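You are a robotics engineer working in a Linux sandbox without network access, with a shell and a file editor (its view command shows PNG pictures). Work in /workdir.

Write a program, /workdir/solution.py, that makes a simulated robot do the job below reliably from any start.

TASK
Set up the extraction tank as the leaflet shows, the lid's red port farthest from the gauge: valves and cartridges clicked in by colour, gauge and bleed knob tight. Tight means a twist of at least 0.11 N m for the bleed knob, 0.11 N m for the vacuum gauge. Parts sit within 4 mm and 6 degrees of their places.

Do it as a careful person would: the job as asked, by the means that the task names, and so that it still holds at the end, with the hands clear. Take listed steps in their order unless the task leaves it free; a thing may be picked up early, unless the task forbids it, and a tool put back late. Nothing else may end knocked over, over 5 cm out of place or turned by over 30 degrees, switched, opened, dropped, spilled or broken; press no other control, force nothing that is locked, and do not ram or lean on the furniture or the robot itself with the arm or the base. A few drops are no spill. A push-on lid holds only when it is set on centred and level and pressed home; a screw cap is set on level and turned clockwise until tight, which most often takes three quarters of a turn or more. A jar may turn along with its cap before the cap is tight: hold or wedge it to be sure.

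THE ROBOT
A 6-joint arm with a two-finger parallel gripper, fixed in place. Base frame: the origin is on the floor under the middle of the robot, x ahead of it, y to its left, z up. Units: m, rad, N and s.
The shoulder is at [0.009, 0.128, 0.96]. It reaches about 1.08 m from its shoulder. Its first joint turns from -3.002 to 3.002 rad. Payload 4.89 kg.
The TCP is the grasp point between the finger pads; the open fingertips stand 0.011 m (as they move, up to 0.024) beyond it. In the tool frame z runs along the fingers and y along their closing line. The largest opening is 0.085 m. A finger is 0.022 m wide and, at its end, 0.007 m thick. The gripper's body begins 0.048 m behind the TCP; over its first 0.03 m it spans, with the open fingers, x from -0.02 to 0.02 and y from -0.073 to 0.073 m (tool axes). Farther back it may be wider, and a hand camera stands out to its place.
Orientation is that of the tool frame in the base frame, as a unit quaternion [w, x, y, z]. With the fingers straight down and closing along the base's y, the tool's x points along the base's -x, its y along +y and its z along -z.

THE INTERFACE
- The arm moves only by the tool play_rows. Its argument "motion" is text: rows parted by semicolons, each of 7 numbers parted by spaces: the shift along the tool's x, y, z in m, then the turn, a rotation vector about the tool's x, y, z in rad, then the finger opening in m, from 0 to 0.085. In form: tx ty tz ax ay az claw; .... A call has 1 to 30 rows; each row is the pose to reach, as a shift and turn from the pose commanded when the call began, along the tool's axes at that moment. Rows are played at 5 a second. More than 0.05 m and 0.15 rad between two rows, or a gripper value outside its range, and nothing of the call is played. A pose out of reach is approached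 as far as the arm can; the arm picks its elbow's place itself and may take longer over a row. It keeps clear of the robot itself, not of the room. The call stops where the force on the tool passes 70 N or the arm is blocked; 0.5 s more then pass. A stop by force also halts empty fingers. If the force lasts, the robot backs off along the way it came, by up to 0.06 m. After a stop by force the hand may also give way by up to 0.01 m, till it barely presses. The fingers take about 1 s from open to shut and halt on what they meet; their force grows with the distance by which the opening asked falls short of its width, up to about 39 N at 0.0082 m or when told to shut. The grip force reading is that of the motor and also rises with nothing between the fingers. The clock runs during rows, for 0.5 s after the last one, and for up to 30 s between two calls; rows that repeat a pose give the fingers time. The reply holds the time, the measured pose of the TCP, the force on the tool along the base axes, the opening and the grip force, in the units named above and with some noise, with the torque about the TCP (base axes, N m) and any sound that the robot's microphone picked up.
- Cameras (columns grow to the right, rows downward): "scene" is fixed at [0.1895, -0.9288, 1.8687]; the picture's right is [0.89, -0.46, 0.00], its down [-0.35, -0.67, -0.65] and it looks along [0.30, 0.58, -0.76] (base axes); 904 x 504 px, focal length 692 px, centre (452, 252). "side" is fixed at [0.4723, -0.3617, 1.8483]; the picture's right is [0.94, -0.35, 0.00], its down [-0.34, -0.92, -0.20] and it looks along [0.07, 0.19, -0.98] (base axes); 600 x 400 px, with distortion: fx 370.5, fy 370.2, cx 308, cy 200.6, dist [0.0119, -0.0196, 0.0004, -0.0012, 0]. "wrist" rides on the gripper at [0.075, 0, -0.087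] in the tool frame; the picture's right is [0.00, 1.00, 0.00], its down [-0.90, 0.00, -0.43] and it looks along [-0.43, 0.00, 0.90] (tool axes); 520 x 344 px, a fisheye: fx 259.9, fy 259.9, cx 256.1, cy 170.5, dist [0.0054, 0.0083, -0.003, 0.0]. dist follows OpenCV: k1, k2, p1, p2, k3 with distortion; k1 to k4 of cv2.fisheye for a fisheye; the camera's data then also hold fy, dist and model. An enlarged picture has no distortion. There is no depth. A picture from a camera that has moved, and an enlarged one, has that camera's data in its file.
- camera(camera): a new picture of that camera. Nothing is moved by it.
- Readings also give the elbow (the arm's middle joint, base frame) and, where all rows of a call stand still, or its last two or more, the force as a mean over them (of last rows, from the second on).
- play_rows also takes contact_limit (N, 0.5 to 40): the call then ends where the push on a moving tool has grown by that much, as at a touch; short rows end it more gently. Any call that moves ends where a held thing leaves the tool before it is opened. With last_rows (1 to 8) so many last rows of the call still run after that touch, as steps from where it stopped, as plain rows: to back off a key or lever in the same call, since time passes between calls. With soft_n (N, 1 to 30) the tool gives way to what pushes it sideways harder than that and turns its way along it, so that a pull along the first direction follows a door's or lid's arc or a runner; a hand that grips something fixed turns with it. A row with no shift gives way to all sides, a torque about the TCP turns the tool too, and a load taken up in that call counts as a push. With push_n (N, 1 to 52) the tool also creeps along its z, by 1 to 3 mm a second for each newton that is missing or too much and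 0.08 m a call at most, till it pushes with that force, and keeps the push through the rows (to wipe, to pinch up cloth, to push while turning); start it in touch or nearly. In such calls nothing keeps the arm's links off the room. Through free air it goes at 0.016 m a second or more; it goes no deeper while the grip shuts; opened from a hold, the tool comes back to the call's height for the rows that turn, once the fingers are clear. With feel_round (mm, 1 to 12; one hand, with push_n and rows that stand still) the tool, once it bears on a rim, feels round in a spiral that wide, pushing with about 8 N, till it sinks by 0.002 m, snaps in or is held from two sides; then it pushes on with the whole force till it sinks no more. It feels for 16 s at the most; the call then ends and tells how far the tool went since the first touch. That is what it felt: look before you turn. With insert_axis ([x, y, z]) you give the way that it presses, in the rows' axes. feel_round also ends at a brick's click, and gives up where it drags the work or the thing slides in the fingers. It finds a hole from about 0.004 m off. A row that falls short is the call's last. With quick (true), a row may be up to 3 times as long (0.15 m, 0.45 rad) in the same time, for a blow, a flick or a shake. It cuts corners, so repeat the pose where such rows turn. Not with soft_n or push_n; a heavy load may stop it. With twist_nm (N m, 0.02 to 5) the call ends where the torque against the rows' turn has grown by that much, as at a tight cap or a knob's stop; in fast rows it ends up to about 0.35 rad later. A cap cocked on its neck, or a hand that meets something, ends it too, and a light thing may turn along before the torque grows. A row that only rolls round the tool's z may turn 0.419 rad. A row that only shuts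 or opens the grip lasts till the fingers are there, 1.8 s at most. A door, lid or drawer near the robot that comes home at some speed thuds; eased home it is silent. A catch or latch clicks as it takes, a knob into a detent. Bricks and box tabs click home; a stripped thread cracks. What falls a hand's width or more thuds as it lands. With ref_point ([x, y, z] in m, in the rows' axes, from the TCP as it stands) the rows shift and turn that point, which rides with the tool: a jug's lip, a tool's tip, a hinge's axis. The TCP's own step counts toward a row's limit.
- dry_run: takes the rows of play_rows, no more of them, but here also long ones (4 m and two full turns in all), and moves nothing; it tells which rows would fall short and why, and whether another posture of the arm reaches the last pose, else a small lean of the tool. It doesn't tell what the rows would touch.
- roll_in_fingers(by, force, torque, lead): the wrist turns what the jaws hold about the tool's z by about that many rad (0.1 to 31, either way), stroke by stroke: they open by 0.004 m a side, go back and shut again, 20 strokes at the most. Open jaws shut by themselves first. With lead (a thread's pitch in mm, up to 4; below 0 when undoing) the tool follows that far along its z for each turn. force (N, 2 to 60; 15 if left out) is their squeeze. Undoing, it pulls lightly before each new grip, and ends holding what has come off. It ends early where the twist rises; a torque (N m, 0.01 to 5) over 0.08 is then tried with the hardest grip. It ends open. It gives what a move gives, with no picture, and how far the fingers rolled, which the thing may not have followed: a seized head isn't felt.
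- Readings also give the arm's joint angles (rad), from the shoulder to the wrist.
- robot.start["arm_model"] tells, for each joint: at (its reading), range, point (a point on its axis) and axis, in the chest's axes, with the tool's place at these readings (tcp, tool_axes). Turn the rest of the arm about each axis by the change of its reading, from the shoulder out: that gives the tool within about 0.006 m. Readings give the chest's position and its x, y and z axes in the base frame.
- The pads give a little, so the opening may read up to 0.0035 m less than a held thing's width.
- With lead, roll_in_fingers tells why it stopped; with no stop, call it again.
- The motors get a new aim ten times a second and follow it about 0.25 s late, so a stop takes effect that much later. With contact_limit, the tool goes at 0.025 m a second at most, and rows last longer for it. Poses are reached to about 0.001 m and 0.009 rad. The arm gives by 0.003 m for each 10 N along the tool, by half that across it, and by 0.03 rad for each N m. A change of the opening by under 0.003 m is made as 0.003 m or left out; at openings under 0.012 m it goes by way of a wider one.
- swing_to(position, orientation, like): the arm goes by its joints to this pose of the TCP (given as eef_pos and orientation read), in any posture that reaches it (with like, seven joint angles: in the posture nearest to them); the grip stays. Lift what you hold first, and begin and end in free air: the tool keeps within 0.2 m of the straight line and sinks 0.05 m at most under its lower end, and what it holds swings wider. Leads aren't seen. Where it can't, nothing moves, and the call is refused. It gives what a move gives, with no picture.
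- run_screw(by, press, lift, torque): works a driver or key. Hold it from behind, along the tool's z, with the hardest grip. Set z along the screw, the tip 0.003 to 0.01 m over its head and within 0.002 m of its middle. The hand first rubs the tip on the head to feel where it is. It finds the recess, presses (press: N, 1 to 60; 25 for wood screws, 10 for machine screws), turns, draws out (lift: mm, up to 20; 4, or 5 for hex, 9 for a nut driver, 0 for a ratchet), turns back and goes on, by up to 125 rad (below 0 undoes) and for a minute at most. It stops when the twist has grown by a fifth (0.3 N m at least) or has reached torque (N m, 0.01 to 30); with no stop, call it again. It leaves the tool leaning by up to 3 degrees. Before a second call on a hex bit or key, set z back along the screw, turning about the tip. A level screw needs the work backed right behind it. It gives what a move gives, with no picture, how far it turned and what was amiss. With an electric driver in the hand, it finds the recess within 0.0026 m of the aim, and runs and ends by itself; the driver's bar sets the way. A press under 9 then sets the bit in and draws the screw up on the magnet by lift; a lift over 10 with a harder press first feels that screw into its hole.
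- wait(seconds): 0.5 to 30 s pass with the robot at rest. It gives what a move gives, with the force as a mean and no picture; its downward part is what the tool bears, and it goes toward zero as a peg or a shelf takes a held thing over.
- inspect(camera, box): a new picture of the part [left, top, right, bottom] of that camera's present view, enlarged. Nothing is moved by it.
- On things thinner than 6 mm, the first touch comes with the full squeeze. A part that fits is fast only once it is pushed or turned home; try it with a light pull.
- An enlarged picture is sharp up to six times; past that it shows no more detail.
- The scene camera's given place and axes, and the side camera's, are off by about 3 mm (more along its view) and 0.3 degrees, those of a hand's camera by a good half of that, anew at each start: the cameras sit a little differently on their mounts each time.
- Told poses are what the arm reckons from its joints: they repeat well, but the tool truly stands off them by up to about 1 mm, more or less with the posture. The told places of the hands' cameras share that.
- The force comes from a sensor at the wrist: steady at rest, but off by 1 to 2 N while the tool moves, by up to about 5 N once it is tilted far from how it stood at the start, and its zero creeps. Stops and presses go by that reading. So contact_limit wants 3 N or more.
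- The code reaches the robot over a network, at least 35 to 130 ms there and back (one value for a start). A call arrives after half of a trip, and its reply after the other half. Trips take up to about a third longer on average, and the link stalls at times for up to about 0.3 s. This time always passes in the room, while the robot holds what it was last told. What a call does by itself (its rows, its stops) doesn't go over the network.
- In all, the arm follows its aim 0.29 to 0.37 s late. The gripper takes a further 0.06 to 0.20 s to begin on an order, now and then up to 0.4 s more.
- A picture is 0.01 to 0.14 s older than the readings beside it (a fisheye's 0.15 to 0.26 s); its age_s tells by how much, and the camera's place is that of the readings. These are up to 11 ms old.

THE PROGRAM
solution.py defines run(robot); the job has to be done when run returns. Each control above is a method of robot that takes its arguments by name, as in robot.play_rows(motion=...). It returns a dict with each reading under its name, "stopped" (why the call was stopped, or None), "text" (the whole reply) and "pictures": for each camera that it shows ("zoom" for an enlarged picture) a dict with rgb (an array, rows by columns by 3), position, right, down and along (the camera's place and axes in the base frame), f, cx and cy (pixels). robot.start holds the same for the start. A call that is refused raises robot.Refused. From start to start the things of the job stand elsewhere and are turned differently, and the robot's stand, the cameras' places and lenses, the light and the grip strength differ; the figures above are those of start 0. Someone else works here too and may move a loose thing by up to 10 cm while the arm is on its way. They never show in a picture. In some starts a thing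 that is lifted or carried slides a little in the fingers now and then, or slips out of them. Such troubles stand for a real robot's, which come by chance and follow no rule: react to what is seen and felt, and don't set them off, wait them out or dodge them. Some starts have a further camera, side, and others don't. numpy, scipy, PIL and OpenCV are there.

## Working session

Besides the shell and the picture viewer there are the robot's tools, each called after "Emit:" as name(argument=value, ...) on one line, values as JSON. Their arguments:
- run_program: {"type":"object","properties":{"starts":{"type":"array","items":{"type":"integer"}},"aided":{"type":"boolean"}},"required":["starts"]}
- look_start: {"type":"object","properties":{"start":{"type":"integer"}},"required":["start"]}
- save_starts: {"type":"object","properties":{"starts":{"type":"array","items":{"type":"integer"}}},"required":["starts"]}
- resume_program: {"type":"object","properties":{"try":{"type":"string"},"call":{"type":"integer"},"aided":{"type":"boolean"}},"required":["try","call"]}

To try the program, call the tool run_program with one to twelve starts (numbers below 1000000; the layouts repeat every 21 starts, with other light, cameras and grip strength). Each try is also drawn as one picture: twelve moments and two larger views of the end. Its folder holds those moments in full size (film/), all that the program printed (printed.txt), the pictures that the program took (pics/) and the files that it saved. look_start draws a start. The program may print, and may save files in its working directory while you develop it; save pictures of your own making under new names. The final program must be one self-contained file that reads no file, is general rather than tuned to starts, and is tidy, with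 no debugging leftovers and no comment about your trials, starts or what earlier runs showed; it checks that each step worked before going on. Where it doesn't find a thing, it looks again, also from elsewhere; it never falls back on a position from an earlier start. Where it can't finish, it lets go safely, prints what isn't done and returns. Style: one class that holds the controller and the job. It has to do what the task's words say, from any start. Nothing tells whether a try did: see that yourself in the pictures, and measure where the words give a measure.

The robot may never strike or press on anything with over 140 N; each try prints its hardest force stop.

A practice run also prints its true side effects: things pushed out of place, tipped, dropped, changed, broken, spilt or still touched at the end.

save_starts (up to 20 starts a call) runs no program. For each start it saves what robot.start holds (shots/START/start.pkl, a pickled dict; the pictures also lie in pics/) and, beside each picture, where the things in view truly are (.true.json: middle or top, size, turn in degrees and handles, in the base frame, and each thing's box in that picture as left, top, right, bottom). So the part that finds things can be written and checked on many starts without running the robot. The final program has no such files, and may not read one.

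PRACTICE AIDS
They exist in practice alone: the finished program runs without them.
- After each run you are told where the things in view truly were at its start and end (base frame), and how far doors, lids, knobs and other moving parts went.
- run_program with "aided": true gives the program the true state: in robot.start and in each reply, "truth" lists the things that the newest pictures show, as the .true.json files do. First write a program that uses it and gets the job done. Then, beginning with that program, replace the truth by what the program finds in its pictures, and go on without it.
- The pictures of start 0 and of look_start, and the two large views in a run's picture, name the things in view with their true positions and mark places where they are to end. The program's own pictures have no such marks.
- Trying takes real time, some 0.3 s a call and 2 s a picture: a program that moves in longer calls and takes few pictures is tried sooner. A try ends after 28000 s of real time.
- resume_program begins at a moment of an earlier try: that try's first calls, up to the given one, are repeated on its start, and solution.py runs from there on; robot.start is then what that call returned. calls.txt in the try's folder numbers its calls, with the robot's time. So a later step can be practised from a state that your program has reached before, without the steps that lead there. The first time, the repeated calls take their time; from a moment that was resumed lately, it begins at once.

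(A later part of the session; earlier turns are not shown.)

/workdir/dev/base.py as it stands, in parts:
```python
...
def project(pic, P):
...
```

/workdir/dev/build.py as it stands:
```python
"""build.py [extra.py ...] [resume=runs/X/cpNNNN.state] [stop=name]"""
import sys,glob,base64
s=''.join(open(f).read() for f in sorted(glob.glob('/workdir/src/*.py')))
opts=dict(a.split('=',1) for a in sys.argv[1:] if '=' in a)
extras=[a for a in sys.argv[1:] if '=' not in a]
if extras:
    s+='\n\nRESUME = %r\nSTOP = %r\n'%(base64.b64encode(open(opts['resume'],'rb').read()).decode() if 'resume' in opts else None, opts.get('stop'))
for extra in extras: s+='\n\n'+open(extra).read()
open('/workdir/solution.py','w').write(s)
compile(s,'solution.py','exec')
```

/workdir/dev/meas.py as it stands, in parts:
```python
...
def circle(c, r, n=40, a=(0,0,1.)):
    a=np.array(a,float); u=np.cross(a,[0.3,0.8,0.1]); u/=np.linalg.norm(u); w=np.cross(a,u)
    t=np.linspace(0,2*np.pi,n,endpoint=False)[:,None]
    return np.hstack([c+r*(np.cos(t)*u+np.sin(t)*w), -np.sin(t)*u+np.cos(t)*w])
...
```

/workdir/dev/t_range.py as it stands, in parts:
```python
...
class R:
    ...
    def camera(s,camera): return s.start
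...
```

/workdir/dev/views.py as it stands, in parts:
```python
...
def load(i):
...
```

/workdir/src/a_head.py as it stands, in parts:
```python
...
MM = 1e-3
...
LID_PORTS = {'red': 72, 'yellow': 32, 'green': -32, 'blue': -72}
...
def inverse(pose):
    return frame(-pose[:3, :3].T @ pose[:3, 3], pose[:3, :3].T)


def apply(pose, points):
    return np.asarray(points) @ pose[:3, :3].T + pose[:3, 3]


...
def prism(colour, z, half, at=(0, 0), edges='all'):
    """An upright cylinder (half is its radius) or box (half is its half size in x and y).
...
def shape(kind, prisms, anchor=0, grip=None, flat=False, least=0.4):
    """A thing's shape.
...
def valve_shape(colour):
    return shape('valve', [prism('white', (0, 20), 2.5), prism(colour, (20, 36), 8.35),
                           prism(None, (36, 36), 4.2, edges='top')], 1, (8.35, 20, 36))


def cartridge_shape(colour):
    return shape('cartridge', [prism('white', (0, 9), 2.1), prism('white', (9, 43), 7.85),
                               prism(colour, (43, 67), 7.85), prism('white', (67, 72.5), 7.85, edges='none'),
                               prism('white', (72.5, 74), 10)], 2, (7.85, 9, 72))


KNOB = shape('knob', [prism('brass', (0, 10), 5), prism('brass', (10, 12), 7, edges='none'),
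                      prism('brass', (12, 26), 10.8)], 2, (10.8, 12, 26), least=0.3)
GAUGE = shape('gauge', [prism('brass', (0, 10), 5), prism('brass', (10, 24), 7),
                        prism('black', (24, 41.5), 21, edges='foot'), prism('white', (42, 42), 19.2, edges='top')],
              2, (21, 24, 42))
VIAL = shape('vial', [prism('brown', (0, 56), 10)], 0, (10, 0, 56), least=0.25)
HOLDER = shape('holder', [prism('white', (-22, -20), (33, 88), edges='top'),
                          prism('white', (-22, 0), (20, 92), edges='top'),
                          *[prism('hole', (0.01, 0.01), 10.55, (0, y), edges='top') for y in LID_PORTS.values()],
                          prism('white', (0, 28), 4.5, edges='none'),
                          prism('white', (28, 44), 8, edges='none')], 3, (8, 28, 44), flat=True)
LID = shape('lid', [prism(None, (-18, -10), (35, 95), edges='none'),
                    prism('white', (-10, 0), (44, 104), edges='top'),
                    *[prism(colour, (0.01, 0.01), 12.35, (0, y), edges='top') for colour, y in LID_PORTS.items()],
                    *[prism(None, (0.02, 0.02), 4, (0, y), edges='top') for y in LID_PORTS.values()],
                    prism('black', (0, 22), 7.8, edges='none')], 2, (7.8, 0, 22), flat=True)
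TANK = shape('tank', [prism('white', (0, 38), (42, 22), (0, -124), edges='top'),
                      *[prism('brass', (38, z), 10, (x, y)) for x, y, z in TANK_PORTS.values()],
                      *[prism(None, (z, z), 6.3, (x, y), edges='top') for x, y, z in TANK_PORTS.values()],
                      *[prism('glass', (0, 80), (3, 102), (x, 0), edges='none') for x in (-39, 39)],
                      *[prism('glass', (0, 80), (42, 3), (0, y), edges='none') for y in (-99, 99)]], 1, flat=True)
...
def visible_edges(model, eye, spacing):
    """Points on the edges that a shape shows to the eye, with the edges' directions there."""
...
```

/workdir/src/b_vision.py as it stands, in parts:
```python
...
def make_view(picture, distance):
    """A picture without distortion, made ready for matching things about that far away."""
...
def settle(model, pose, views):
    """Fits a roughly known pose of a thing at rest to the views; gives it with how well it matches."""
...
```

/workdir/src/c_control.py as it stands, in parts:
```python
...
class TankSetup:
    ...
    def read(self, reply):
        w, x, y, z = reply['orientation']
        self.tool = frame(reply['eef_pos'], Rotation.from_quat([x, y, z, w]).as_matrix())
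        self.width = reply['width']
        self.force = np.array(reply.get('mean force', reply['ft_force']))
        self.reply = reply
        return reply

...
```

```bash
cd /workdir; grep -v "stroke [1-9]" runs/018_start2/log.txt | cut -c1-230 | head -120
```

```text
== checkpoint 55 before bleed knob
[113|64] examine bleed knob at [ 747.3 -389.9  764.8] tilt 0.0 q 0.53 | err [0.3 0.1 0.8] tilt 0 (1)
[113|64] plan angle=0 firm=4.8 foot=13.1 rise=0.0 merit=11.2 open=39.6 bleed knob tcp [ 713.6 -494.2  883.2] w 85.1 F [ 0.2 -0.2  0.2] T [0.06, 0.0, 0.01]  
[119|67] late bleed knob at [ 747.3 -389.9  764.8] tilt 0.0 q 0.74 moved [0. 0. 0.] [0. 0. 0.] | err [0.3 0.1 0.8] tilt 0 (2)
[127|73] closed bleed knob tcp [ 747.6 -389.5  788.5] w 21.7 F [0.1 0.7 0.6] T [-0.06, 0.02, -0.01]  
    call 75 play_rows: stopped in row 10: the held thing left the tool; the commanded pose is now the measured one
[131|75] TROUBLE the bleed knob is not between the fingers  tcp [ 766.8 -180.6  856.4] w 0.0 F [-0.4  0.5  0.8] T [-0.08, -0.05, -0.02] in row 10: the held thing left the tool; the command 
[220|122] examine bleed knob at [ 764.5 -218.2  759.7] tilt 90.2 q 0.65 | err [ 0.5 -0.2  0.7] tilt 90 (3)
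[220|122] restage upright=True angle=0.9162978572970231 bleed knob tcp [ 752.6 -327.2  879. ] w 40.1 F [-0.2  0.3  0.3] T [-0.02, 0.0, 0.02]  
[230|125] late bleed knob at [ 764.4 -218.2  759.6] tilt 90.2 q 0.71 moved [ 0.1 -0.1  0. ] [ 0.4 -0.  -0. ] | err [ 0.4 -0.2  0.6] tilt 90 (4)
[236|130] TROUBLE the fingers met something beside the bleed knob  tcp [ 770.7 -232.6  795.3] w 40.1 F [-0.3 -2.   1.3] T [0.02, 0.03, -0.01] in row 7: the force on the tool changed by as much a 
[251|140] examine bleed knob at [ 764.6 -218.2  759.5] tilt 90.4 q 0.65 | err [ 0.6 -0.2  0.5] tilt 90 (5)
[251|140] restage upright=True angle=0.9162978572970231 bleed knob tcp [ 751.8 -327.2  879.6] w 40.1 F [-0.9  1.2  0.6] T [-0.19, -0.14, 0.03]  
[262|143] late bleed knob at [ 764.2 -218.2  759.4] tilt 90.4 q 0.70 moved [ 0.2 -0.4  0. ] [ 0.5  0.1 -0. ] | err [ 0.2 -0.2  0.4] tilt 90 (6)
[268|148] TROUBLE the fingers met something beside the bleed knob  tcp [ 769.9 -231.6  792.6] w 33.6 F [-1.3 -1.2  0.4] T [0.07, 0.02, -0.03] in row 8: the force on the tool changed by as much a 
[282|158] examine bleed knob at [ 764.6 -218.3  759.6] tilt 90.2 q 0.64 | err [ 0.6 -0.3  0.6] tilt 90 (7)
[282|158] restage upright=True angle=0.9162978572970231 bleed knob tcp [ 751.6 -327.6  880.3] w 34.0 F [-1.   1.3  0.4] T [-0.18, -0.14, 0.01]  
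[293|161] late bleed knob at [ 764.3 -218.3  759.5] tilt 90.2 q 0.70 moved [ 0.2 -0.3  0.1] [ 0.5  0.1 -0. ] | err [ 0.3 -0.3  0.5] tilt 90 (8)
[299|166] TROUBLE the fingers met something beside the bleed knob  tcp [ 769.8 -233.6  789. ] w 34.0 F [-1.5 -1.7  0.6] T [-0.01, 0.11, 0.05] in row 9: the force on the tool changed by as much a 
[313|176] examine bleed knob at [ 764.7 -218.   759.8] tilt 90.4 q 0.65 | err [ 0.7 -0.   0.8] tilt 90 (9)
[313|176] restage upright=True angle=0.9162978572970231 bleed knob tcp [ 751.4 -327.3  878.9] w 34.0 F [-0.2  1.   0.4] T [-0.14, -0.04, 0.01]  
[324|179] late bleed knob at [ 764.3 -218.2  759.7] tilt 90.4 q 0.70 moved [ 0.2 -0.3  0.1] [0.4 0.1 0. ] | err [ 0.3 -0.2  0.7] tilt 90 (10)
[330|184] TROUBLE the fingers met something beside the bleed knob  tcp [ 769.3 -232.8  794.7] w 40.1 F [ 0.2 -1.3  0.5] T [0.09, 0.08, 0.02] in row 7: the force on the tool changed by as much a 
```

```bash
cd /workdir && python3 -c "
import cv2,numpy as np
a=cv2.imread('runs/018_start2/n003_examine_bleedknob.jpg'); b=cv2.imread('runs/018_start2/n004_late_bleedknob.jpg')
cv2.imwrite('/tmp/a.png',cv2.resize(np.hstack([a,b]),None,fx=.6,fy=.6))"; sed -n 120,131p runs/018_start2/calls.txt
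```

```text
120 218.5 s play_rows
121 219.6 s wait
122 219.7 s inspect
123 229.2 s play_rows
124 230.2 s wait
125 230.6 s inspect
126 231.5 s play_rows
127 232.5 s play_rows
128 233.4 s play_rows
129 234.3 s play_rows
130 236.3 s play_rows
131 239.0 s play_rows
```

View /tmp/a.png

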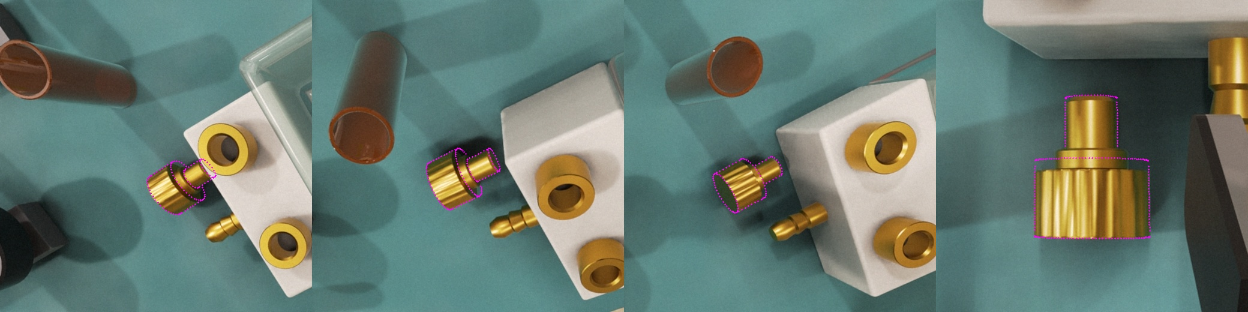

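```bash
cd /workdir && cat dev/base.py | head -20; cat > dev/nv.py <<'E'
"""load saved note pickles"""
import sys,glob,pickle,zlib
exec(''.join(open(f).read() for f in sorted(glob.glob('/workdir/src/*.py'))))
np.set_printoptions(suppress=True,precision=2,linewidth=160)
MODELS={'tank': TANK, 'lid': LID, 'vial holder': HOLDER, 'vacuum gauge': GAUGE,'bleed knob':KNOB}
MODELS.update({f'{c} cartridge': cartridge_shape(c) for c in LID_PORTS}); MODELS.update({f'{c} valve': valve_shape(c) for c in LID_PORTS})
MODELS.update({f'vial {n}':VIAL for n in range(1,5)})
def nload(path):
    if not path.endswith('.pkl'):
        run,n=path.split(':'); path=glob.glob(f'/workdir/runs/{run}*/n{int(n):03d}_*.pkl')[0] if '_' not in run else glob.glob(f'/workdir/runs/{run}/n{int(n):03d}_*.pkl')[0]
    d=Record(**pickle.load(open(path,'rb'))); vs=[]
    for v in d.views:
        rgb=cv2.imdecode(v['jpg'],1) if 'jpg' in v else v['rgb']
        T=v['told']
        w=make_view(dict(rgb=rgb,position=T[:3,3],right=T[:3,0],down=T[:3,1],along=T[:3,2],f=v['f'],cx=v['centre'][0]+.5,cy=v['centre'][1]+.5),v['pixel']*v['f'])
        un=lambda b: np.frombuffer(zlib.decompress(b),np.uint8).reshape(rgb.shape[:2]).copy() if isinstance(b,bytes) else b
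        w.clear=un(v['clear']); w.unclaimed=un(v['unclaimed']); w.tool=v['tool']
        w.inner=cv2.erode(w.clear,np.ones((9,9),np.uint8),borderValue=0); vs.append(w)
    d.views=vs; d.model=MODELS.get(d.name); d.path=path
    return d
def ndraw(v,items=(),pts=None,size=None,crop=None):
    im=(v.rgb*255).astype(np.uint8).copy()
    for model,pose in items:
        e=visible_edges(model,apply(inverse(pose),v.camera[:3,3]),6*v.pixel)
        for p in project(v,apply(pose,e[:,:3])): cv2.circle(im,tuple(int(x) for x in np.round(p*16)),12,(255,0,255),-1,cv2.LINE_AA,4)
    if pts is not None:
        for p in project(v,pts): cv2.circle(im,tuple(int(x) for x in np.round(p*16)),16,(255,0,0),-1,cv2.LINE_AA,4)
    if crop is not None:
        c,r=crop; p=project(v,c); h=r/ (np.linalg.norm(c-v.camera[:3,3])/v.f)
        s=(size or 400)/(2*h); im=cv2.warpAffine(im,np.array([[s,0,-s*(p[0]-h)],[0,s,-s*(p[1]-h)]]),(size or 400,)*2,flags=cv2.INTER_CUBIC)
    elif size: im=cv2.resize(im,(size,size))
    return im
def show(ims,cols=None,out='/tmp/a.png'):
    cols=cols or len(ims); ims=list(ims)+[np.zeros_like(ims[0])]*(-len(ims)%cols)
    cv2.imwrite(out,np.vstack([np.hstack(ims[i:i+cols]) for i in range(0,len(ims),cols)])[...,::-1])
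E
cat > /tmp/t.py <<'E'
exec(open('/workdir/dev/nv.py').read())
d=nload('018:3')
box=lambda a,b: np.vstack([np.linspace(p,q,12) for p in itertools.product(*zip(a,b)) for q in itertools.product(*zip(a,b)) if sum(x!=y for x,y in zip(p,q))==1])*MM
P=apply(d.tank,box((-5,-173,14),(5,-146,24)))
c=apply(d.tank,(0,-.15,.02))
show([ndraw(v,[(TANK,d.tank)],P,400,(c,.045)) for v in d.views])
E
python3 /tmp/t.py
```

```text
import numpy as np, cv2, pickle, time
from scipy.spatial.transform import Rotation as Rot

def quat_to_R(q):
    return Rot.from_quat([q[1], q[2], q[3], q[0]]).as_matrix()
def R_to_quat(R):
    q = Rot.from_matrix(R).as_quat()
    return [float(q[3]), float(q[0]), float(q[1]), float(q[2])]
def Rz(a):
    return Rot.from_rotvec([0, 0, a]).as_matrix()
DOWN = np.diag([-1.0, 1.0, -1.0])

class Arm:
    def __init__(self, robot):
        self.r = robot
        self.last = robot.start
        self.p = np.array(robot.start['eef_pos'], float)
        self.R = quat_to_R(robot.start['orientation'])
        self.w = 0.085
    def rows(self, poses, **kw):
```

View /tmp/a.png

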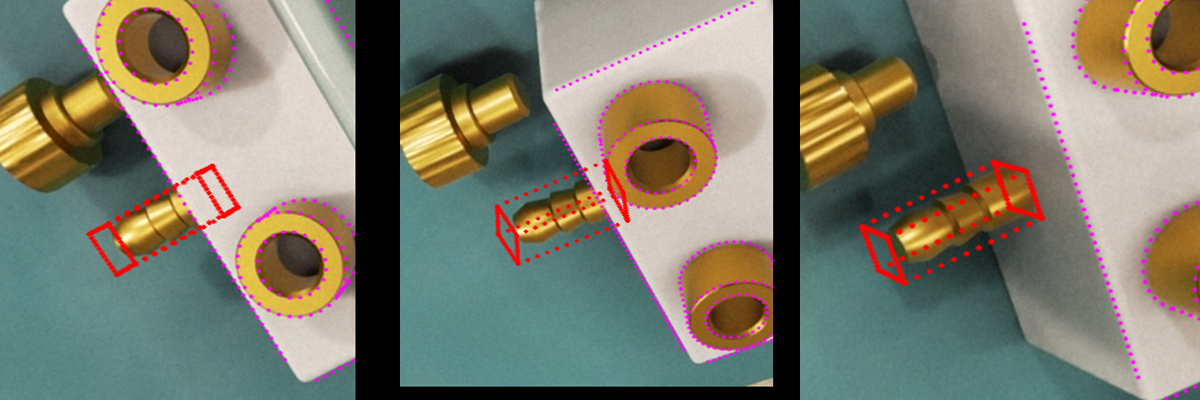

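```bash
cd /workdir && python3 - <<'E'
p='src/a_head.py'; s=open(p).read()
s=s.replace("""prism('brass', (10, 12), 7, edges='none'),
                      prism('brass', (12, 26), 10.8)], 2, (10.8, 12, 26), least=0.3)""","""prism('brass', (10, 14), 7),
                      prism('brass', (14, 26), 10.8)], 2, (10.8, 14, 26), least=0.3)""")
s=s.replace("""                      *[prism('glass', (0, 80), (3, 102)""","""                      prism(None, (14, 24), (5, 13), (0, -159), edges='none'),
                      *[prism('glass', (0, 80), (3, 102)""")
open(p,'w').write(s)
E
cat > /tmp/t.py <<'E'
exec(open('/workdir/dev/nv.py').read())
ims=[]
for k in ('018:1','018:3'):
    d=nload(k); p,q=settle(d.model,d.pose,d.views); print(apply(p,d.model.middle)*1e3,q)
    ims+=[ndraw(v,[(d.model,p)],None,300,(apply(p,d.model.middle),.02)) for v in d.views]
    d=nload(k[:-1]+str(int(k[-1])+1)); ims+=[ndraw(v,[(d.model,p)],None,300,(apply(p,d.model.middle),.02)) for v in d.views]
show(ims,4)
E
python3 /tmp/t.py; python3 dev/build.py dev/notes.py
```

```text
[ 747.29 -389.89  764.97] 0.596903800475833
[ 764.54 -218.27  759.58] 0.7013304147221024
```

View /tmp/a.png

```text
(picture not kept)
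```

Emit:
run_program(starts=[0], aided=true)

```text
start 0: the program crashed; ended at 1916 s after 1251 calls; force stops 0; side effects: none; picture: runs/019_start0/film.png
truly, at the start (base frame, m): vial holder middle [0.582, 0.186, 0.781], turned -97.0 degrees; collecting vial middle [0.724, -0.32, 0.776], turned 90.0 degrees; collecting vial middle [0.616, -0.221, 0.776], turned 28.0 degrees; collecting vial middle [0.687, -0.315, 0.776], turned -139.0 degrees; collecting vial middle [0.565, -0.505, 0.776], turned 5.0 degrees; tank lid middle [0.767, 0.1, 0.776], turned -90.0 degrees; red flow valve middle [0.648, 0.058, 0.756], turned -120.0 degrees; red cartridge middle [0.701, -0.423, 0.757], turned 72.0 degrees; yellow flow valve middle [0.706, 0.165, 0.756], turned 77.0 degrees; yellow cartridge middle [0.69, -0.544, 0.757], turned -172.0 degrees; green flow valve middle [0.634, -0.006, 0.756], turned 4.0 degrees; green cartridge middle [0.717, -0.357, 0.757], turned 105.0 degrees; blue flow valve middle [0.677, 0.126, 0.768], turned -90.0 degrees; blue cartridge middle [0.667, -0.464, 0.788], turned -90.0 degrees; bleed knob middle [0.742, -0.586, 0.753], turned 162.0 degrees; vacuum gauge middle [0.774, -0.428, 0.769], turned -36.0 degrees
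truly, at the end (base frame, m): vial holder middle [0.797, -0.149, 0.789], turned -91.0 degrees; collecting vial middle [0.782, -0.222, 0.797], turned 81.0 degrees; collecting vial middle [0.786, -0.078, 0.798], turned 40.0 degrees; collecting vial middle [0.785, -0.115, 0.798], turned -140.0 degrees; collecting vial middle [0.783, -0.179, 0.797], turned 18.0 degrees; tank lid middle [0.793, -0.15, 0.846], turned -90.0 degrees; red flow valve middle [0.636, -0.149, 0.757], turned -139.0 degrees; red cartridge middle [0.699, -0.423, 0.757], turned 154.0 degrees; yellow flow valve middle [0.703, 0.167, 0.757], turned 159.0 degrees; yellow cartridge middle [0.69, -0.542, 0.757], turned 106.0 degrees; green flow valve middle [0.634, -0.003, 0.757], turned 87.0 degrees; green cartridge middle [0.719, -0.357, 0.757], turned 25.0 degrees; blue flow valve middle [0.677, 0.126, 0.768], turned -90.0 degrees; blue cartridge middle [0.667, -0.464, 0.788], turned -90.0 degrees; bleed knob middle [0.766, -0.278, 0.801], turned 159.0 degrees; vacuum gauge middle [0.81, -0.279, 0.809], turned -58.0 degrees
Traceback (most recent call last):
  File "solution.py", line 1383, in run
    TankSetup(robot).work()
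    ~~~~~~~~~~~~~~~~~~~~~^^
  File "solution.py", line 1379, in work
    self.attempt(step, thing)
    ~~~~~~~~~~~~^^^^^^^^^^^^^
  File "solution.py", line 1471, in _new_attempt
    return _attempt(self, step, thing, *a)
  File "solution.py", line 1366, in attempt
    raise Trouble(f'the {thing.name} could not be put in its place')
<run_path>.Trouble: the red valve could not be put in its place
```

```bash
cd /workdir; grep -v "stroke [1-9]" runs/019_start0/log.txt | cut -c1-230 | head -120
```

```text
== checkpoint 55 before bleed knob
[108|64] examine bleed knob at [ 742.5 -586.4  754.2] tilt 0.0 q 0.62 | err [ 0.5 -0.4  1.2] tilt 0 (1)
[108|64] plan angle=0 firm=4.4 foot=15.1 rise=0.0 merit=11.3 open=39.6 bleed knob tcp [ 676.1 -664.6  879.4] w 85.3 F [-0.1 -0.1 -0.9] T [-0.02, -0.03, -0.02]  
[113|67] late bleed knob at [ 742.5 -586.4  754.2] tilt 0.0 q 0.96 moved [ 0.  0. -0.] [0. 0. 0.] | err [ 0.5 -0.4  1.2] tilt 0 (2)
[121|73] closed bleed knob tcp [ 742.3 -586.7  780.5] w 22.0 F [ 0.5 -0.2  0. ] T [-0.01, 0.05, 0.01]  
[127|77] in hand bleed knob at [ 767.2 -280.1  825.1] tilt 0.4 q 0.91 moved [ 0.8  0.1 -1.5] [ 0.1  0.4 -0. ] | err [ 1.2 -1.1  0.1] tilt 0 (3)
[132|82] lowered 9.1 bleed knob tcp [ 766.7 -280.8  836.6] w 21.6 F [-0.2 -0.4 -0.6] T [0.06, -0.04, 0.0] in row 4: the force on the tool changed by as much a 
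[136|83] stroke 0 8.7 bleed knob tcp [ 766.9 -280.3  836.3] w 21.6 F [-0.3 -0.8 -0.2] T [0.01, 0.01, 0.02]  
[137|84] pull bleed knob tcp [ 766.9 -280.3  836.3] w 21.6 F [ 0.3 -0.6 -4.8] T [0.0, 0.01, 0.01]  
[330|138] tight 0.03 0.027 bleed knob tcp [ 767.5 -280.1  827.9] w 21.6 F [ 0.1 -0.9  0.4] T [0.06, -0.01, 0.11]  
[331|139] tight 0.06 0.054 bleed knob tcp [ 767.5 -280.1  827.8] w 21.6 F [-0.  -0.6 -0.1] T [0.05, -0.01, 0.12]  
[332|140] tight 0.09 0.086 bleed knob tcp [ 767.5 -280.1  827.8] w 21.6 F [-0.  -0.2 -0.8] T [0.01, 0.02, 0.14]  
[333|141] tight 0.12 0.118 bleed knob tcp [ 767.4 -280.1  827.8] w 21.6 F [ 0.2 -0.5 -0.8] T [0.03, 0.03, 0.14]  
[335|142] tight 0.15 0.145 bleed knob tcp [ 767.4 -280.1  827.8] w 21.6 F [-0.3 -0.6 -1. ] T [0.08, -0.05, 0.16]  
[336|143] tight 0.18 0.176 bleed knob tcp [ 767.4 -280.1  827.8] w 21.6 F [-0.1 -0.9 -0.3] T [0.07, 0.01, 0.16]  
[337|144] tight 0.21 0.205 bleed knob tcp [ 767.4 -280.1  827.8] w 21.6 F [ 0.1 -0.6 -0.6] T [0.11, 0.03, 0.15]  
[338|145] tight 0.24 0.230 bleed knob tcp [ 767.4 -280.1  827.8] w 21.6 F [ 0.2 -0.7 -0.9] T [0.09, 0.02, 0.19]  
[340|146] tight 0.27 0.262 bleed knob tcp [ 767.4 -280.1  827.8] w 21.6 F [ 0.4 -0.3 -0.5] T [0.03, 0.07, 0.19]  
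[341|147] tight 0.30 0.294 bleed knob tcp [ 767.4 -280.1  827.8] w 21.6 F [ 0.  -0.4 -0.2] T [0.02, 0.04, 0.19]  
[342|148] tight 0.33 0.326 bleed knob tcp [ 767.4 -280.   827.8] w 21.6 F [-0.   0.1 -0.6] T [-0.05, -0.02, 0.2]  
[343|149] tight 0.36 0.349 bleed knob tcp [ 767.2 -279.8  827.8] w 21.6 F [-1.1  0.5 -0.8] T [0.01, -0.03, 0.41]  
== checkpoint 151 before vacuum gauge
[357|160] examine vacuum gauge at [ 774.8 -428.5  770.1] tilt 0.0 q 0.69 | err [ 0.8 -0.5  1.1] tilt 0 (4)
[357|160] plan angle=0 firm=4.1 foot=31.9 rise=0.0 merit=10.5 open=60.0 vacuum gauge tcp [ 740.1 -532.7  890.9] w 28.4 F [ 0.3 -0.5 -0.4] T [0.06, 0.04, 0.0]  
[363|163] late vacuum gauge at [ 774.8 -428.5  770.1] tilt 0.0 q 0.73 moved [-0.  0. -0.] [0. 0. 0.] | err [ 0.8 -0.5  1.1] tilt 0 (5)
[371|169] closed vacuum gauge tcp [ 775.  -429.   802.1] w 41.0 F [ 0.1 -0.1 -0.3] T [0.05, 0.01, -0.01]  
[376|173] in hand vacuum gauge at [ 811.6 -280.9  834.7] tilt 0.9 q 0.79 moved [-0.3 -0.4  0.2] [ 0.2 -0.7  0. ] | err [ 0.6 -0.9  1.7] tilt 1 (6)
[382|178] lowered 4.8 vacuum gauge tcp [ 811.2 -280.8  846. ] w 41.0 F [ 0.5  0.1 -0.1] T [0.01, 0.1, -0.01] in row 5: the force on the tool changed by as much a 
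[383|179] stroke 0 4.6 vacuum gauge tcp [ 811.  -280.5  845.9] w 41.0 F [-0.3 -1.1 -3.3] T [0.08, 0.05, 0.03]  
[385|180] pull vacuum gauge tcp [ 811.1 -280.4  846.2] w 41.0 F [ 0.5 -0.8 -7.7] T [0.05, 0.05, 0.01]  
[515|224] tight 0.03 0.024 vacuum gauge tcp [ 811.2 -280.2  846.5] w 41.0 F [-0.1 -0.6 -0.6] T [0.08, -0.02, 0.09]  
[516|225] tight 0.06 0.052 vacuum gauge tcp [ 811.2 -280.2  846.5] w 41.0 F [-0.1 -0.6 -0.1] T [0.04, -0.01, 0.09]  
[518|226] tight 0.09 0.085 vacuum gauge tcp [ 811.2 -280.2  846.5] w 41.0 F [ 0.4 -0.6 -0.4] T [0.09, 0.03, 0.1]  
[519|227] tight 0.12 0.115 vacuum gauge tcp [ 811.2 -280.2  846.4] w 41.0 F [-0.2 -0.5 -0. ] T [0.08, -0.01, 0.12]  
[520|228] tight 0.15 0.140 vacuum gauge tcp [ 811.1 -280.2  846.4] w 41.0 F [ 0.1 -0.3  0. ] T [0.02, 0.01, 0.13]  
[522|229] tight 0.18 0.172 vacuum gauge tcp [ 811.1 -280.2  846.4] w 41.0 F [ 0.3 -0.6 -0.2] T [0.09, 0.09, 0.14]  
[523|230] tight 0.21 0.199 vacuum gauge tcp [ 811.1 -280.2  846.4] w 41.0 F [ 0.1 -0.5 -0.7] T [0.07, 0.02, 0.16]  
[524|231] tight 0.24 0.230 vacuum gauge tcp [ 811.1 -280.2  846.4] w 41.0 F [ 0.4 -0.2 -0.6] T [0.04, 0.06, 0.15]  
[525|232] tight 0.27 0.262 vacuum gauge tcp [ 811.1 -280.2  846.4] w 41.0 F [ 0.4 -0.7 -0.5] T [0.04, 0.1, 0.19]  
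[526|233] tight 0.30 0.293 vacuum gauge tcp [ 811.1 -280.2  846.4] w 41.0 F [ 0.2 -0.7 -0.3] T [0.07, 0.05, 0.19]  
[528|234] tight 0.33 0.319 vacuum gauge tcp [ 811.1 -280.2  846.4] w 41.0 F [ 0.2 -0.8 -0.6] T [0.08, 0.04, 0.18]  
[529|235] tight 0.36 0.347 vacuum gauge tcp [ 811.1 -280.2  846.4] w 41.0 F [ 0.4 -0.9 -0.7] T [0.08, 0.09, 0.19]  
[530|236] tight 0.39 0.374 vacuum gauge tcp [ 810.8 -280.1  846.4] w 41.0 F [-0.7 -0.3 -0.4] T [0.02, 0.08, 0.39]  
== checkpoint 238 before vial holder
[546|247] tank tank at [ 793.  -185.5  788.4] tilt 0.0 q 0.00 (7)
[558|256] examine vial holder at [583.6 185.7 781.4] tilt 0.1 q 0.90 | err [ 1.6 -0.3  0.4] tilt 0 (8)
[558|256] plan angle=0 firm=5.0 foot=29.0 rise=0.0 merit=11.4 open=34.0 vial holder tcp [630.3  70.9 937.4] w 49.3 F [ 0.6 -0.6 -0.4] T [0.08, 0.09, -0.03]  
[562|259] late vial holder at [583.6 185.7 781.4] tilt 0.1 q 0.83 moved [ 0. -0.  0.] [0. 0. 0.] | err [ 1.6 -0.3  0.4] tilt 0 (9)
[570|265] closed vial holder tcp [583.7 185.8 823.8] w 15.5 F [ 0.2 -0.6 -0.2] T [0.14, 0.06, -0.01]  
[576|269] in hand vial holder at [ 792.2 -150.3  875.4] tilt 1.3 q 0.84 moved [ 1.1 -0.3  0.2] [-0.2 -0.9 -0. ] | err [ 1.2 -0.3  0.4] tilt 1 (10)
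[581|274] lowered 74.6 vial holder tcp [ 793.7 -150.1  904. ] w 15.5 F [ 0.6  0.2 -1.3] T [-0.02, 0.1, -0.01] in row 4: the force on the tool changed by as much a 
[593|285] placed vial holder at [ 802.7 -149.2  854. ] tilt 4.3 q 0.32 moved [ 9.7  1.3 66.6] [ -6.    3.  179.5] | err [ 5.7 -0.2 65. ] tilt 0 (11)
== checkpoint 285 before vial 1
[602|294] examine vial 1 at [ 724.9 -320.7  776.4] tilt 0.0 q 0.40 | err [ 0.9 -0.7  0.4] tilt 0 (12)
[602|294] plan angle=0 firm=5.0 foot=36.0 rise=0.0 merit=11.5 open=38.0 vial 1 tcp [ 697.6 -426.5  938.6] w 25.9 F [-0.2 -0.7 -0.4] T [0.12, -0.03, -0.01]  
[607|297] late vial 1 at [ 724.9 -320.7  776.4] tilt 0.0 q 0.41 moved [ 0. -0.  0.] [0. 0. 0.] | err [ 0.9 -0.7  0.4] tilt 0 (13)
[615|303] closed vial 1 tcp [ 724.7 -320.5  808.9] w 20.2 F [ 0.7 -0.4  0.7] T [0.03, 0.06, 0.0]  
[621|307] in hand vial 1 at [ 802.2 -220.1  888.8] tilt 4.2 q 0.81 moved [ 0.1  0.  -0.7] [ 0.  -0.1  0. ] | err [ 1.2 -0.1 -0.2] tilt 4 (14)
[627|312] lowered -2.3 vial 1 tcp [ 800.3 -220.3  884.2] w 20.2 F [ 0.5  0.4 -0.5] T [-0.06, 0.08, -0.01]  
[639|323] placed vial 1 at [ 769.6 -224.   788.9] tilt 0.0 q 0.42 moved [ 37.    0.9 -63.3] [   6.    -3.  -179.5] | err [-12.4  -2.   -8.1] tilt 37 (15)
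== checkpoint 323 before vial 2
[650|332] examine vial 2 at [ 565.8 -505.8  775.9] tilt 0.0 q 0.51 | err [ 0.8 -0.8 -0.1] tilt 0 (16)
[650|332] plan angle=0 firm=5.0 foot=36.0 rise=0.0 merit=10.4 open=38.0 vial 2 tcp [ 504.5 -596.8  938.7] w 29.5 F [0.6 0.2 0. ] T [-0.03, 0.07, 0.02]  
[655|335] late vial 2 at [ 565.8 -505.8  775.9] tilt 0.0 q 0.54 moved [ 0.  0. -0.] [0. 0. 0.] | err [ 0.8 -0.8 -0.1] tilt 0 (17)
[662|341] closed vial 2 tcp [ 565.9 -506.3  807. ] w 20.2 F [ 0.4 -0.6  0.6] T [0.12, 0.07, 0.0]  
[670|345] in hand vial 2 at [ 804.2 -182.3  888.2] tilt 4.5 q 0.80 moved [0.5 0.  0.1] [-0.2 -0.5 -0. ] | err [ 1.2 -0.3  0.2] tilt 4 (18)
[676|350] lowered -3.1 vial 2 tcp [ 801.  -181.4  881. ] w 20.2 F [ 0.3 -0.7  0.3] T [0.08, 0.05, 0.0]  
[688|361] placed vial 2 at [ 780.3 -200.9  837.9] tilt 0.0 q 0.14 moved [ 23.2  19.4 -14.3] [   6.    -3.  -179.5] | err [-1.7 21.1 40.9] tilt 37 (19)
== checkpoint 361 before vial 3
[698|370] examine vial 3 at [ 687.9 -315.6  776.2] tilt 0.0 q 0.34 | err [ 0.9 -0.6  0.2] tilt 0 (20)
[698|370] plan angle=0 firm=5.0 foot=36.0 rise=0.0 merit=10.4 open=38.0 vial 3 tcp [ 697.2 -427.2  938.8] w 29.5 F [ 0.6 -0.4 -0.3] T [0.07, 0.12, 0.0]  
[703|373] late vial 3 at [ 687.9 -315.6  776.2] tilt 0.0 q 0.39 moved [-0.  0.  0.] [0. 0. 0.] | err [ 0.9 -0.6  0.2] tilt 0 (21)
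[710|379] closed vial 3 tcp [ 686.8 -315.1  808. ] w 20.2 F [ 0.4 -0.7 -0.1] T [0.1, 0.04, 0.0]  
[716|383] in hand vial 3 at [ 804.  -118.2  885.4] tilt 5.3 q 0.83 moved [ 0.7  0.3 -1. ] [ 0.5 -0.6  0. ] | err [ 1.  -1.2 -0.6] tilt 5 (22)
[723|388] lowered -3.2 vial 3 tcp [ 799.9 -115.3  879.2] w 20.2 F [ 1.  -0.4 -0.7] T [0.05, 0.15, 0.0]  
[735|399] placed vial 3 at [ 772.2 -114.3  788. ] tilt 0.0 q 0.42 moved [ 35.   -4.9 -60.6] [   6.    -3.  -179.5] | err [-12.8   0.7 -10. ] tilt 37 (23)
== checkpoint 399 before vial 4
[745|408] examine vial 4 (24)
[814|453] examine vial 4 at [ 616.9 -221.8  775.8] tilt 0.0 q 0.43 | err [ 0.9 -0.8 -0.2] tilt 0 (25)
[814|453] plan angle=0 firm=5.0 foot=36.0 rise=0.0 merit=11.5 open=38.0 vial 4 tcp [ 591.8 -328.8  938.1] w 29.5 F [ 0.6 -0.4 -0.8] T [0.11, 0.09, 0.01]  
[819|456] late vial 4 at [ 616.9 -221.8  775.8] tilt 0.0 q 0.55 moved [-0. -0. -0.] [0. 0. 0.] | err [ 0.9 -0.8 -0.2] tilt 0 (26)
[827|462] closed vial 4 tcp [ 617.2 -221.4  808.3] w 20.2 F [ 1.4 -0.   0.4] T [0.02, 0.2, -0.01]  
[833|466] in hand vial 4 at [803.5 -77.5 884.6] tilt 5.3 q 0.82 moved [ 0.2 -0.5  0.2] [-0.5 -0.5 -0. ] | err [ 1.5 -0.5 -0.4] tilt 5 (27)
[840|471] lowered -2.3 vial 4 tcp [801.  -76.2 879.7] w 20.2 F [ 1.3  0.  -0.1] T [0.0, 0.2, -0.01]  
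[851|482] placed vial 4 at [773.2 -81.4 787.4] tilt 0.0 q 0.42 moved [ 34.2   2.2 -60.1] [   6.    -3.  -179.5] | err [-12.8  -3.4 -10.6] tilt 37 (28)
== checkpoint 482 before lid
[862|491] tank tank at [ 793.  -185.5  788.4] tilt 0.0 q 0.00 (29)
[873|500] examine lid at [768.3  99.7 774.8] tilt 0.4 q 0.92 | err [ 1.3 -0.3 -1.2] tilt 0 (30)
[873|500] plan angle=15 firm=3.5 foot=11.8 rise=0.0 merit=9.7 open=33.6 lid tcp [799.6 -20.4 938.5] w 29.5 F [ 0.8 -1.   0.4] T [0.16, 0.15, -0.04]  
[878|503] late lid at [768.3  99.7 774.8] tilt 0.4 q 0.96 moved [ 0. -0.  0.] [0. 0. 0.] | err [ 1.3 -0.3 -1.2] tilt 0 (31)
[886|509] closed lid tcp [762.5  98.4 810.5] w 15.5 F [ 1.8 -0.2  0.3] T [-0.19, 0.33, -0.01]  
[892|513] in hand lid at [ 792.7 -151.5  862.9] tilt 0.8 q 0.79 moved [-0.  -0.3  0.3] [0.  0.8 0. ] | err [ 0.7 -0.5 -1.1] tilt 1 (32)
[898|518] lowered 6.6 lid tcp [ 787.1 -151.8  882.5] w 15.5 F [ 1.4  0.2 -1.6] T [-0.05, 0.23, 0.03] in row 5: the force on the tool changed by as much a 
[910|529] placed lid at [ 793.9 -150.5  844.6] tilt 4.5 q 0.85 moved [0.9 0.  4.2] [-0.2  4.5  0.2] | err [ 0.9 -0.5 -1.4] tilt 5 (33)
== checkpoint 529 before red valve
[922|538] examine red valve at [646.4  59.2 757.6] tilt 94.2 q 0.86 | err [1.4 0.2 0.6] tilt 94 (34)
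[922|538] restage upright=False angle=None red valve tcp [672.3 -47.2 939.3] w 25.9 F [ 0.4 -0.2 -0.1] T [0.01, 0.1, -0.01]  
[932|541] late red valve at [646.4  59.  757.7] tilt 94.2 q 0.96 moved [-0.1 -0.1 -0.2] [-0.1 -0.   0. ] | err [ 1.4 -0.   0.7] tilt 94 (35)
[940|547] closed red valve tcp [639.7  63.1 775. ] w 36.0 F [ 1.7 -0.3  0.2] T [0.03, 0.23, -0.04]  
[947|551] in hand red valve at [ 636.  -150.2  772.7] tilt 87.3 q 0.89 moved [-0.1 -0.3  0.4] [ 0.1  2.6 -0. ] | err [ 1.  -0.2  0.7] tilt 88 (36)
[952|555] lowered -0.3 red valve tcp [ 634.5 -152.5  775.7] w 36.0 F [ 1.7 -0.5  0.8] T [0.08, 0.21, 0.01] in row 3: the force on the tool changed by as much a 
[966|566] examine red valve at [ 634.4 -152.2  756.8] tilt 93.9 q 0.84 | err [ 1.4 -0.2 -0.2] tilt 94 (37)
[966|566] restage upright=False angle=-1.5707963267948966 red valve tcp [ 625.2 -259.9  939.3] w 46.1 F [ 0.9 -0.1 -0.2] T [0.02, 0.11, 0.0]  
[974|569] late red valve at [ 634.4 -152.6  757. ] tilt 93.9 q 0.95 moved [ 0.1 -0.3 -0.3] [-0. -0.  0.] | err [ 1.4 -0.6 -0. ] tilt 94 (38)
[982|575] closed red valve tcp [ 629.2 -148.2  773.6] w 16.9 F [ 1.6 -0.   0.4] T [0.0, 0.26, -0.02]  
[987|579] in hand red valve at [ 637.7 -150.4  771.9] tilt 89.4 q 0.77 moved [-0.   0.  -0.1] [-0.1  0.7  0. ] | err [ 0.7 -0.4 -0.1] tilt 89 (39)
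[992|584] lowered -1.0 red valve tcp [ 632.2 -146.8  773.2] w 16.9 F [1.6 0.1 0.2] T [0.0, 0.2, 0.0] in row 3: the force on the tool changed by as much a 
[1006|595] examine red valve at [ 636.  -149.9  756.8] tilt 93.1 q 0.80 | err [ 1.   0.1 -0.2] tilt 93 (40)
[1006|595] restage upright=False angle=-1.5707963267948966 red valve tcp [ 624.7 -259.2  938.7] w 26.3 F [ 0.8 -0.2 -0. ] T [0.03, 0.15, 0.01]  
[1014|598] late red valve at [ 636.1 -149.9  756.8] tilt 93.2 q 0.95 moved [ 0.  0. -0.] [-0.1 -0.1  0. ] | err [ 1.1  0.1 -0.2] tilt 93 (41)
[1022|604] closed red valve tcp [ 631.1 -145.4  773.1] w 16.9 F [ 1.3 -0.6  0.8] T [0.12, 0.23, -0.01]  
[1027|608] in hand red valve at [ 637.1 -150.5  772.7] tilt 89.9 q 0.76 moved [0.  0.2 0. ] [ 0.4 -0.2 -0. ] | err [ 1.1 -0.5 -0.3] tilt 89 (42)
[1031|611] lowered -0.7 red valve tcp [ 632.8 -147.6  773.3] w 16.9 F [ 1.1 -0.9  0.4] T [0.12, 0.16, 0.01] in row 3: the force on the tool changed by as much a 
[1044|622] examine red valve at [ 636.9 -150.7  757.6] tilt 94.2 q 0.83 | err [ 0.9 -0.7  0.6] tilt 94 (43)
[1044|622] restage upright=False angle=-1.5707963267948966 red valve tcp [ 625.6 -260.4  938.8] w 26.3 F [ 1.4 -0.7  0.3] T [0.14, 0.19, -0.01]  
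[1051|625] late red valve at [ 636.7 -150.6  757.4] tilt 94.3 q 0.94 moved [-0.2 -0.1  0.2] [-0.  -0.1  0. ] | err [ 0.7 -0.6  0.4] tilt 94 (44)
[1059|631] closed red valve tcp [ 631.2 -146.   773.4] w 16.9 F [ 1.3 -0.6  0.2] T [0.15, 0.21, -0.01]  
[1064|635] in hand red valve at [ 637.9 -151.2  772. ] tilt 89.4 q 0.78 moved [-0.3 -0.  -0.5] [ 0.1  0.9 -0. ] | err [ 0.9 -0.2 -0. ] tilt 89 (45)
[1069|640] lowered -0.4 red valve tcp [ 632.5 -146.1  773.4] w 16.9 F [ 1.1 -0.8  1.1] T [0.08, 0.17, 0.01] in row 3: the force on the tool changed by as much a 
[1082|651] examine red valve at [ 636.9 -149.7  757.2] tilt 93.7 q 0.85 | err [ 0.9 -0.7  0.2] tilt 93 (46)
```

```bash
cd /workdir && cat > /tmp/t.py <<'E'
exec(open('/workdir/dev/nv.py').read())
d=nload('019:7')
def rect(hx,hy,z): 
    c=np.array([(hx,hy,z),(-hx,hy,z),(-hx,-hy,z),(hx,-hy,z)])*MM
    return np.vstack([np.linspace(a,b,40) for a,b in zip(c,np.roll(c,1,0))])
P=apply(d.tank,np.vstack([rect(42,102,80),rect(36,96,80)]))
print([v.rgb.shape for v in d.views])
show([ndraw(v,[(TANK,d.tank)],P,640) for v in d.views[1:]])
E
python3 /tmp/t.py
```

```text
[(520, 520, 3), (520, 520, 3), (520, 520, 3)]
```

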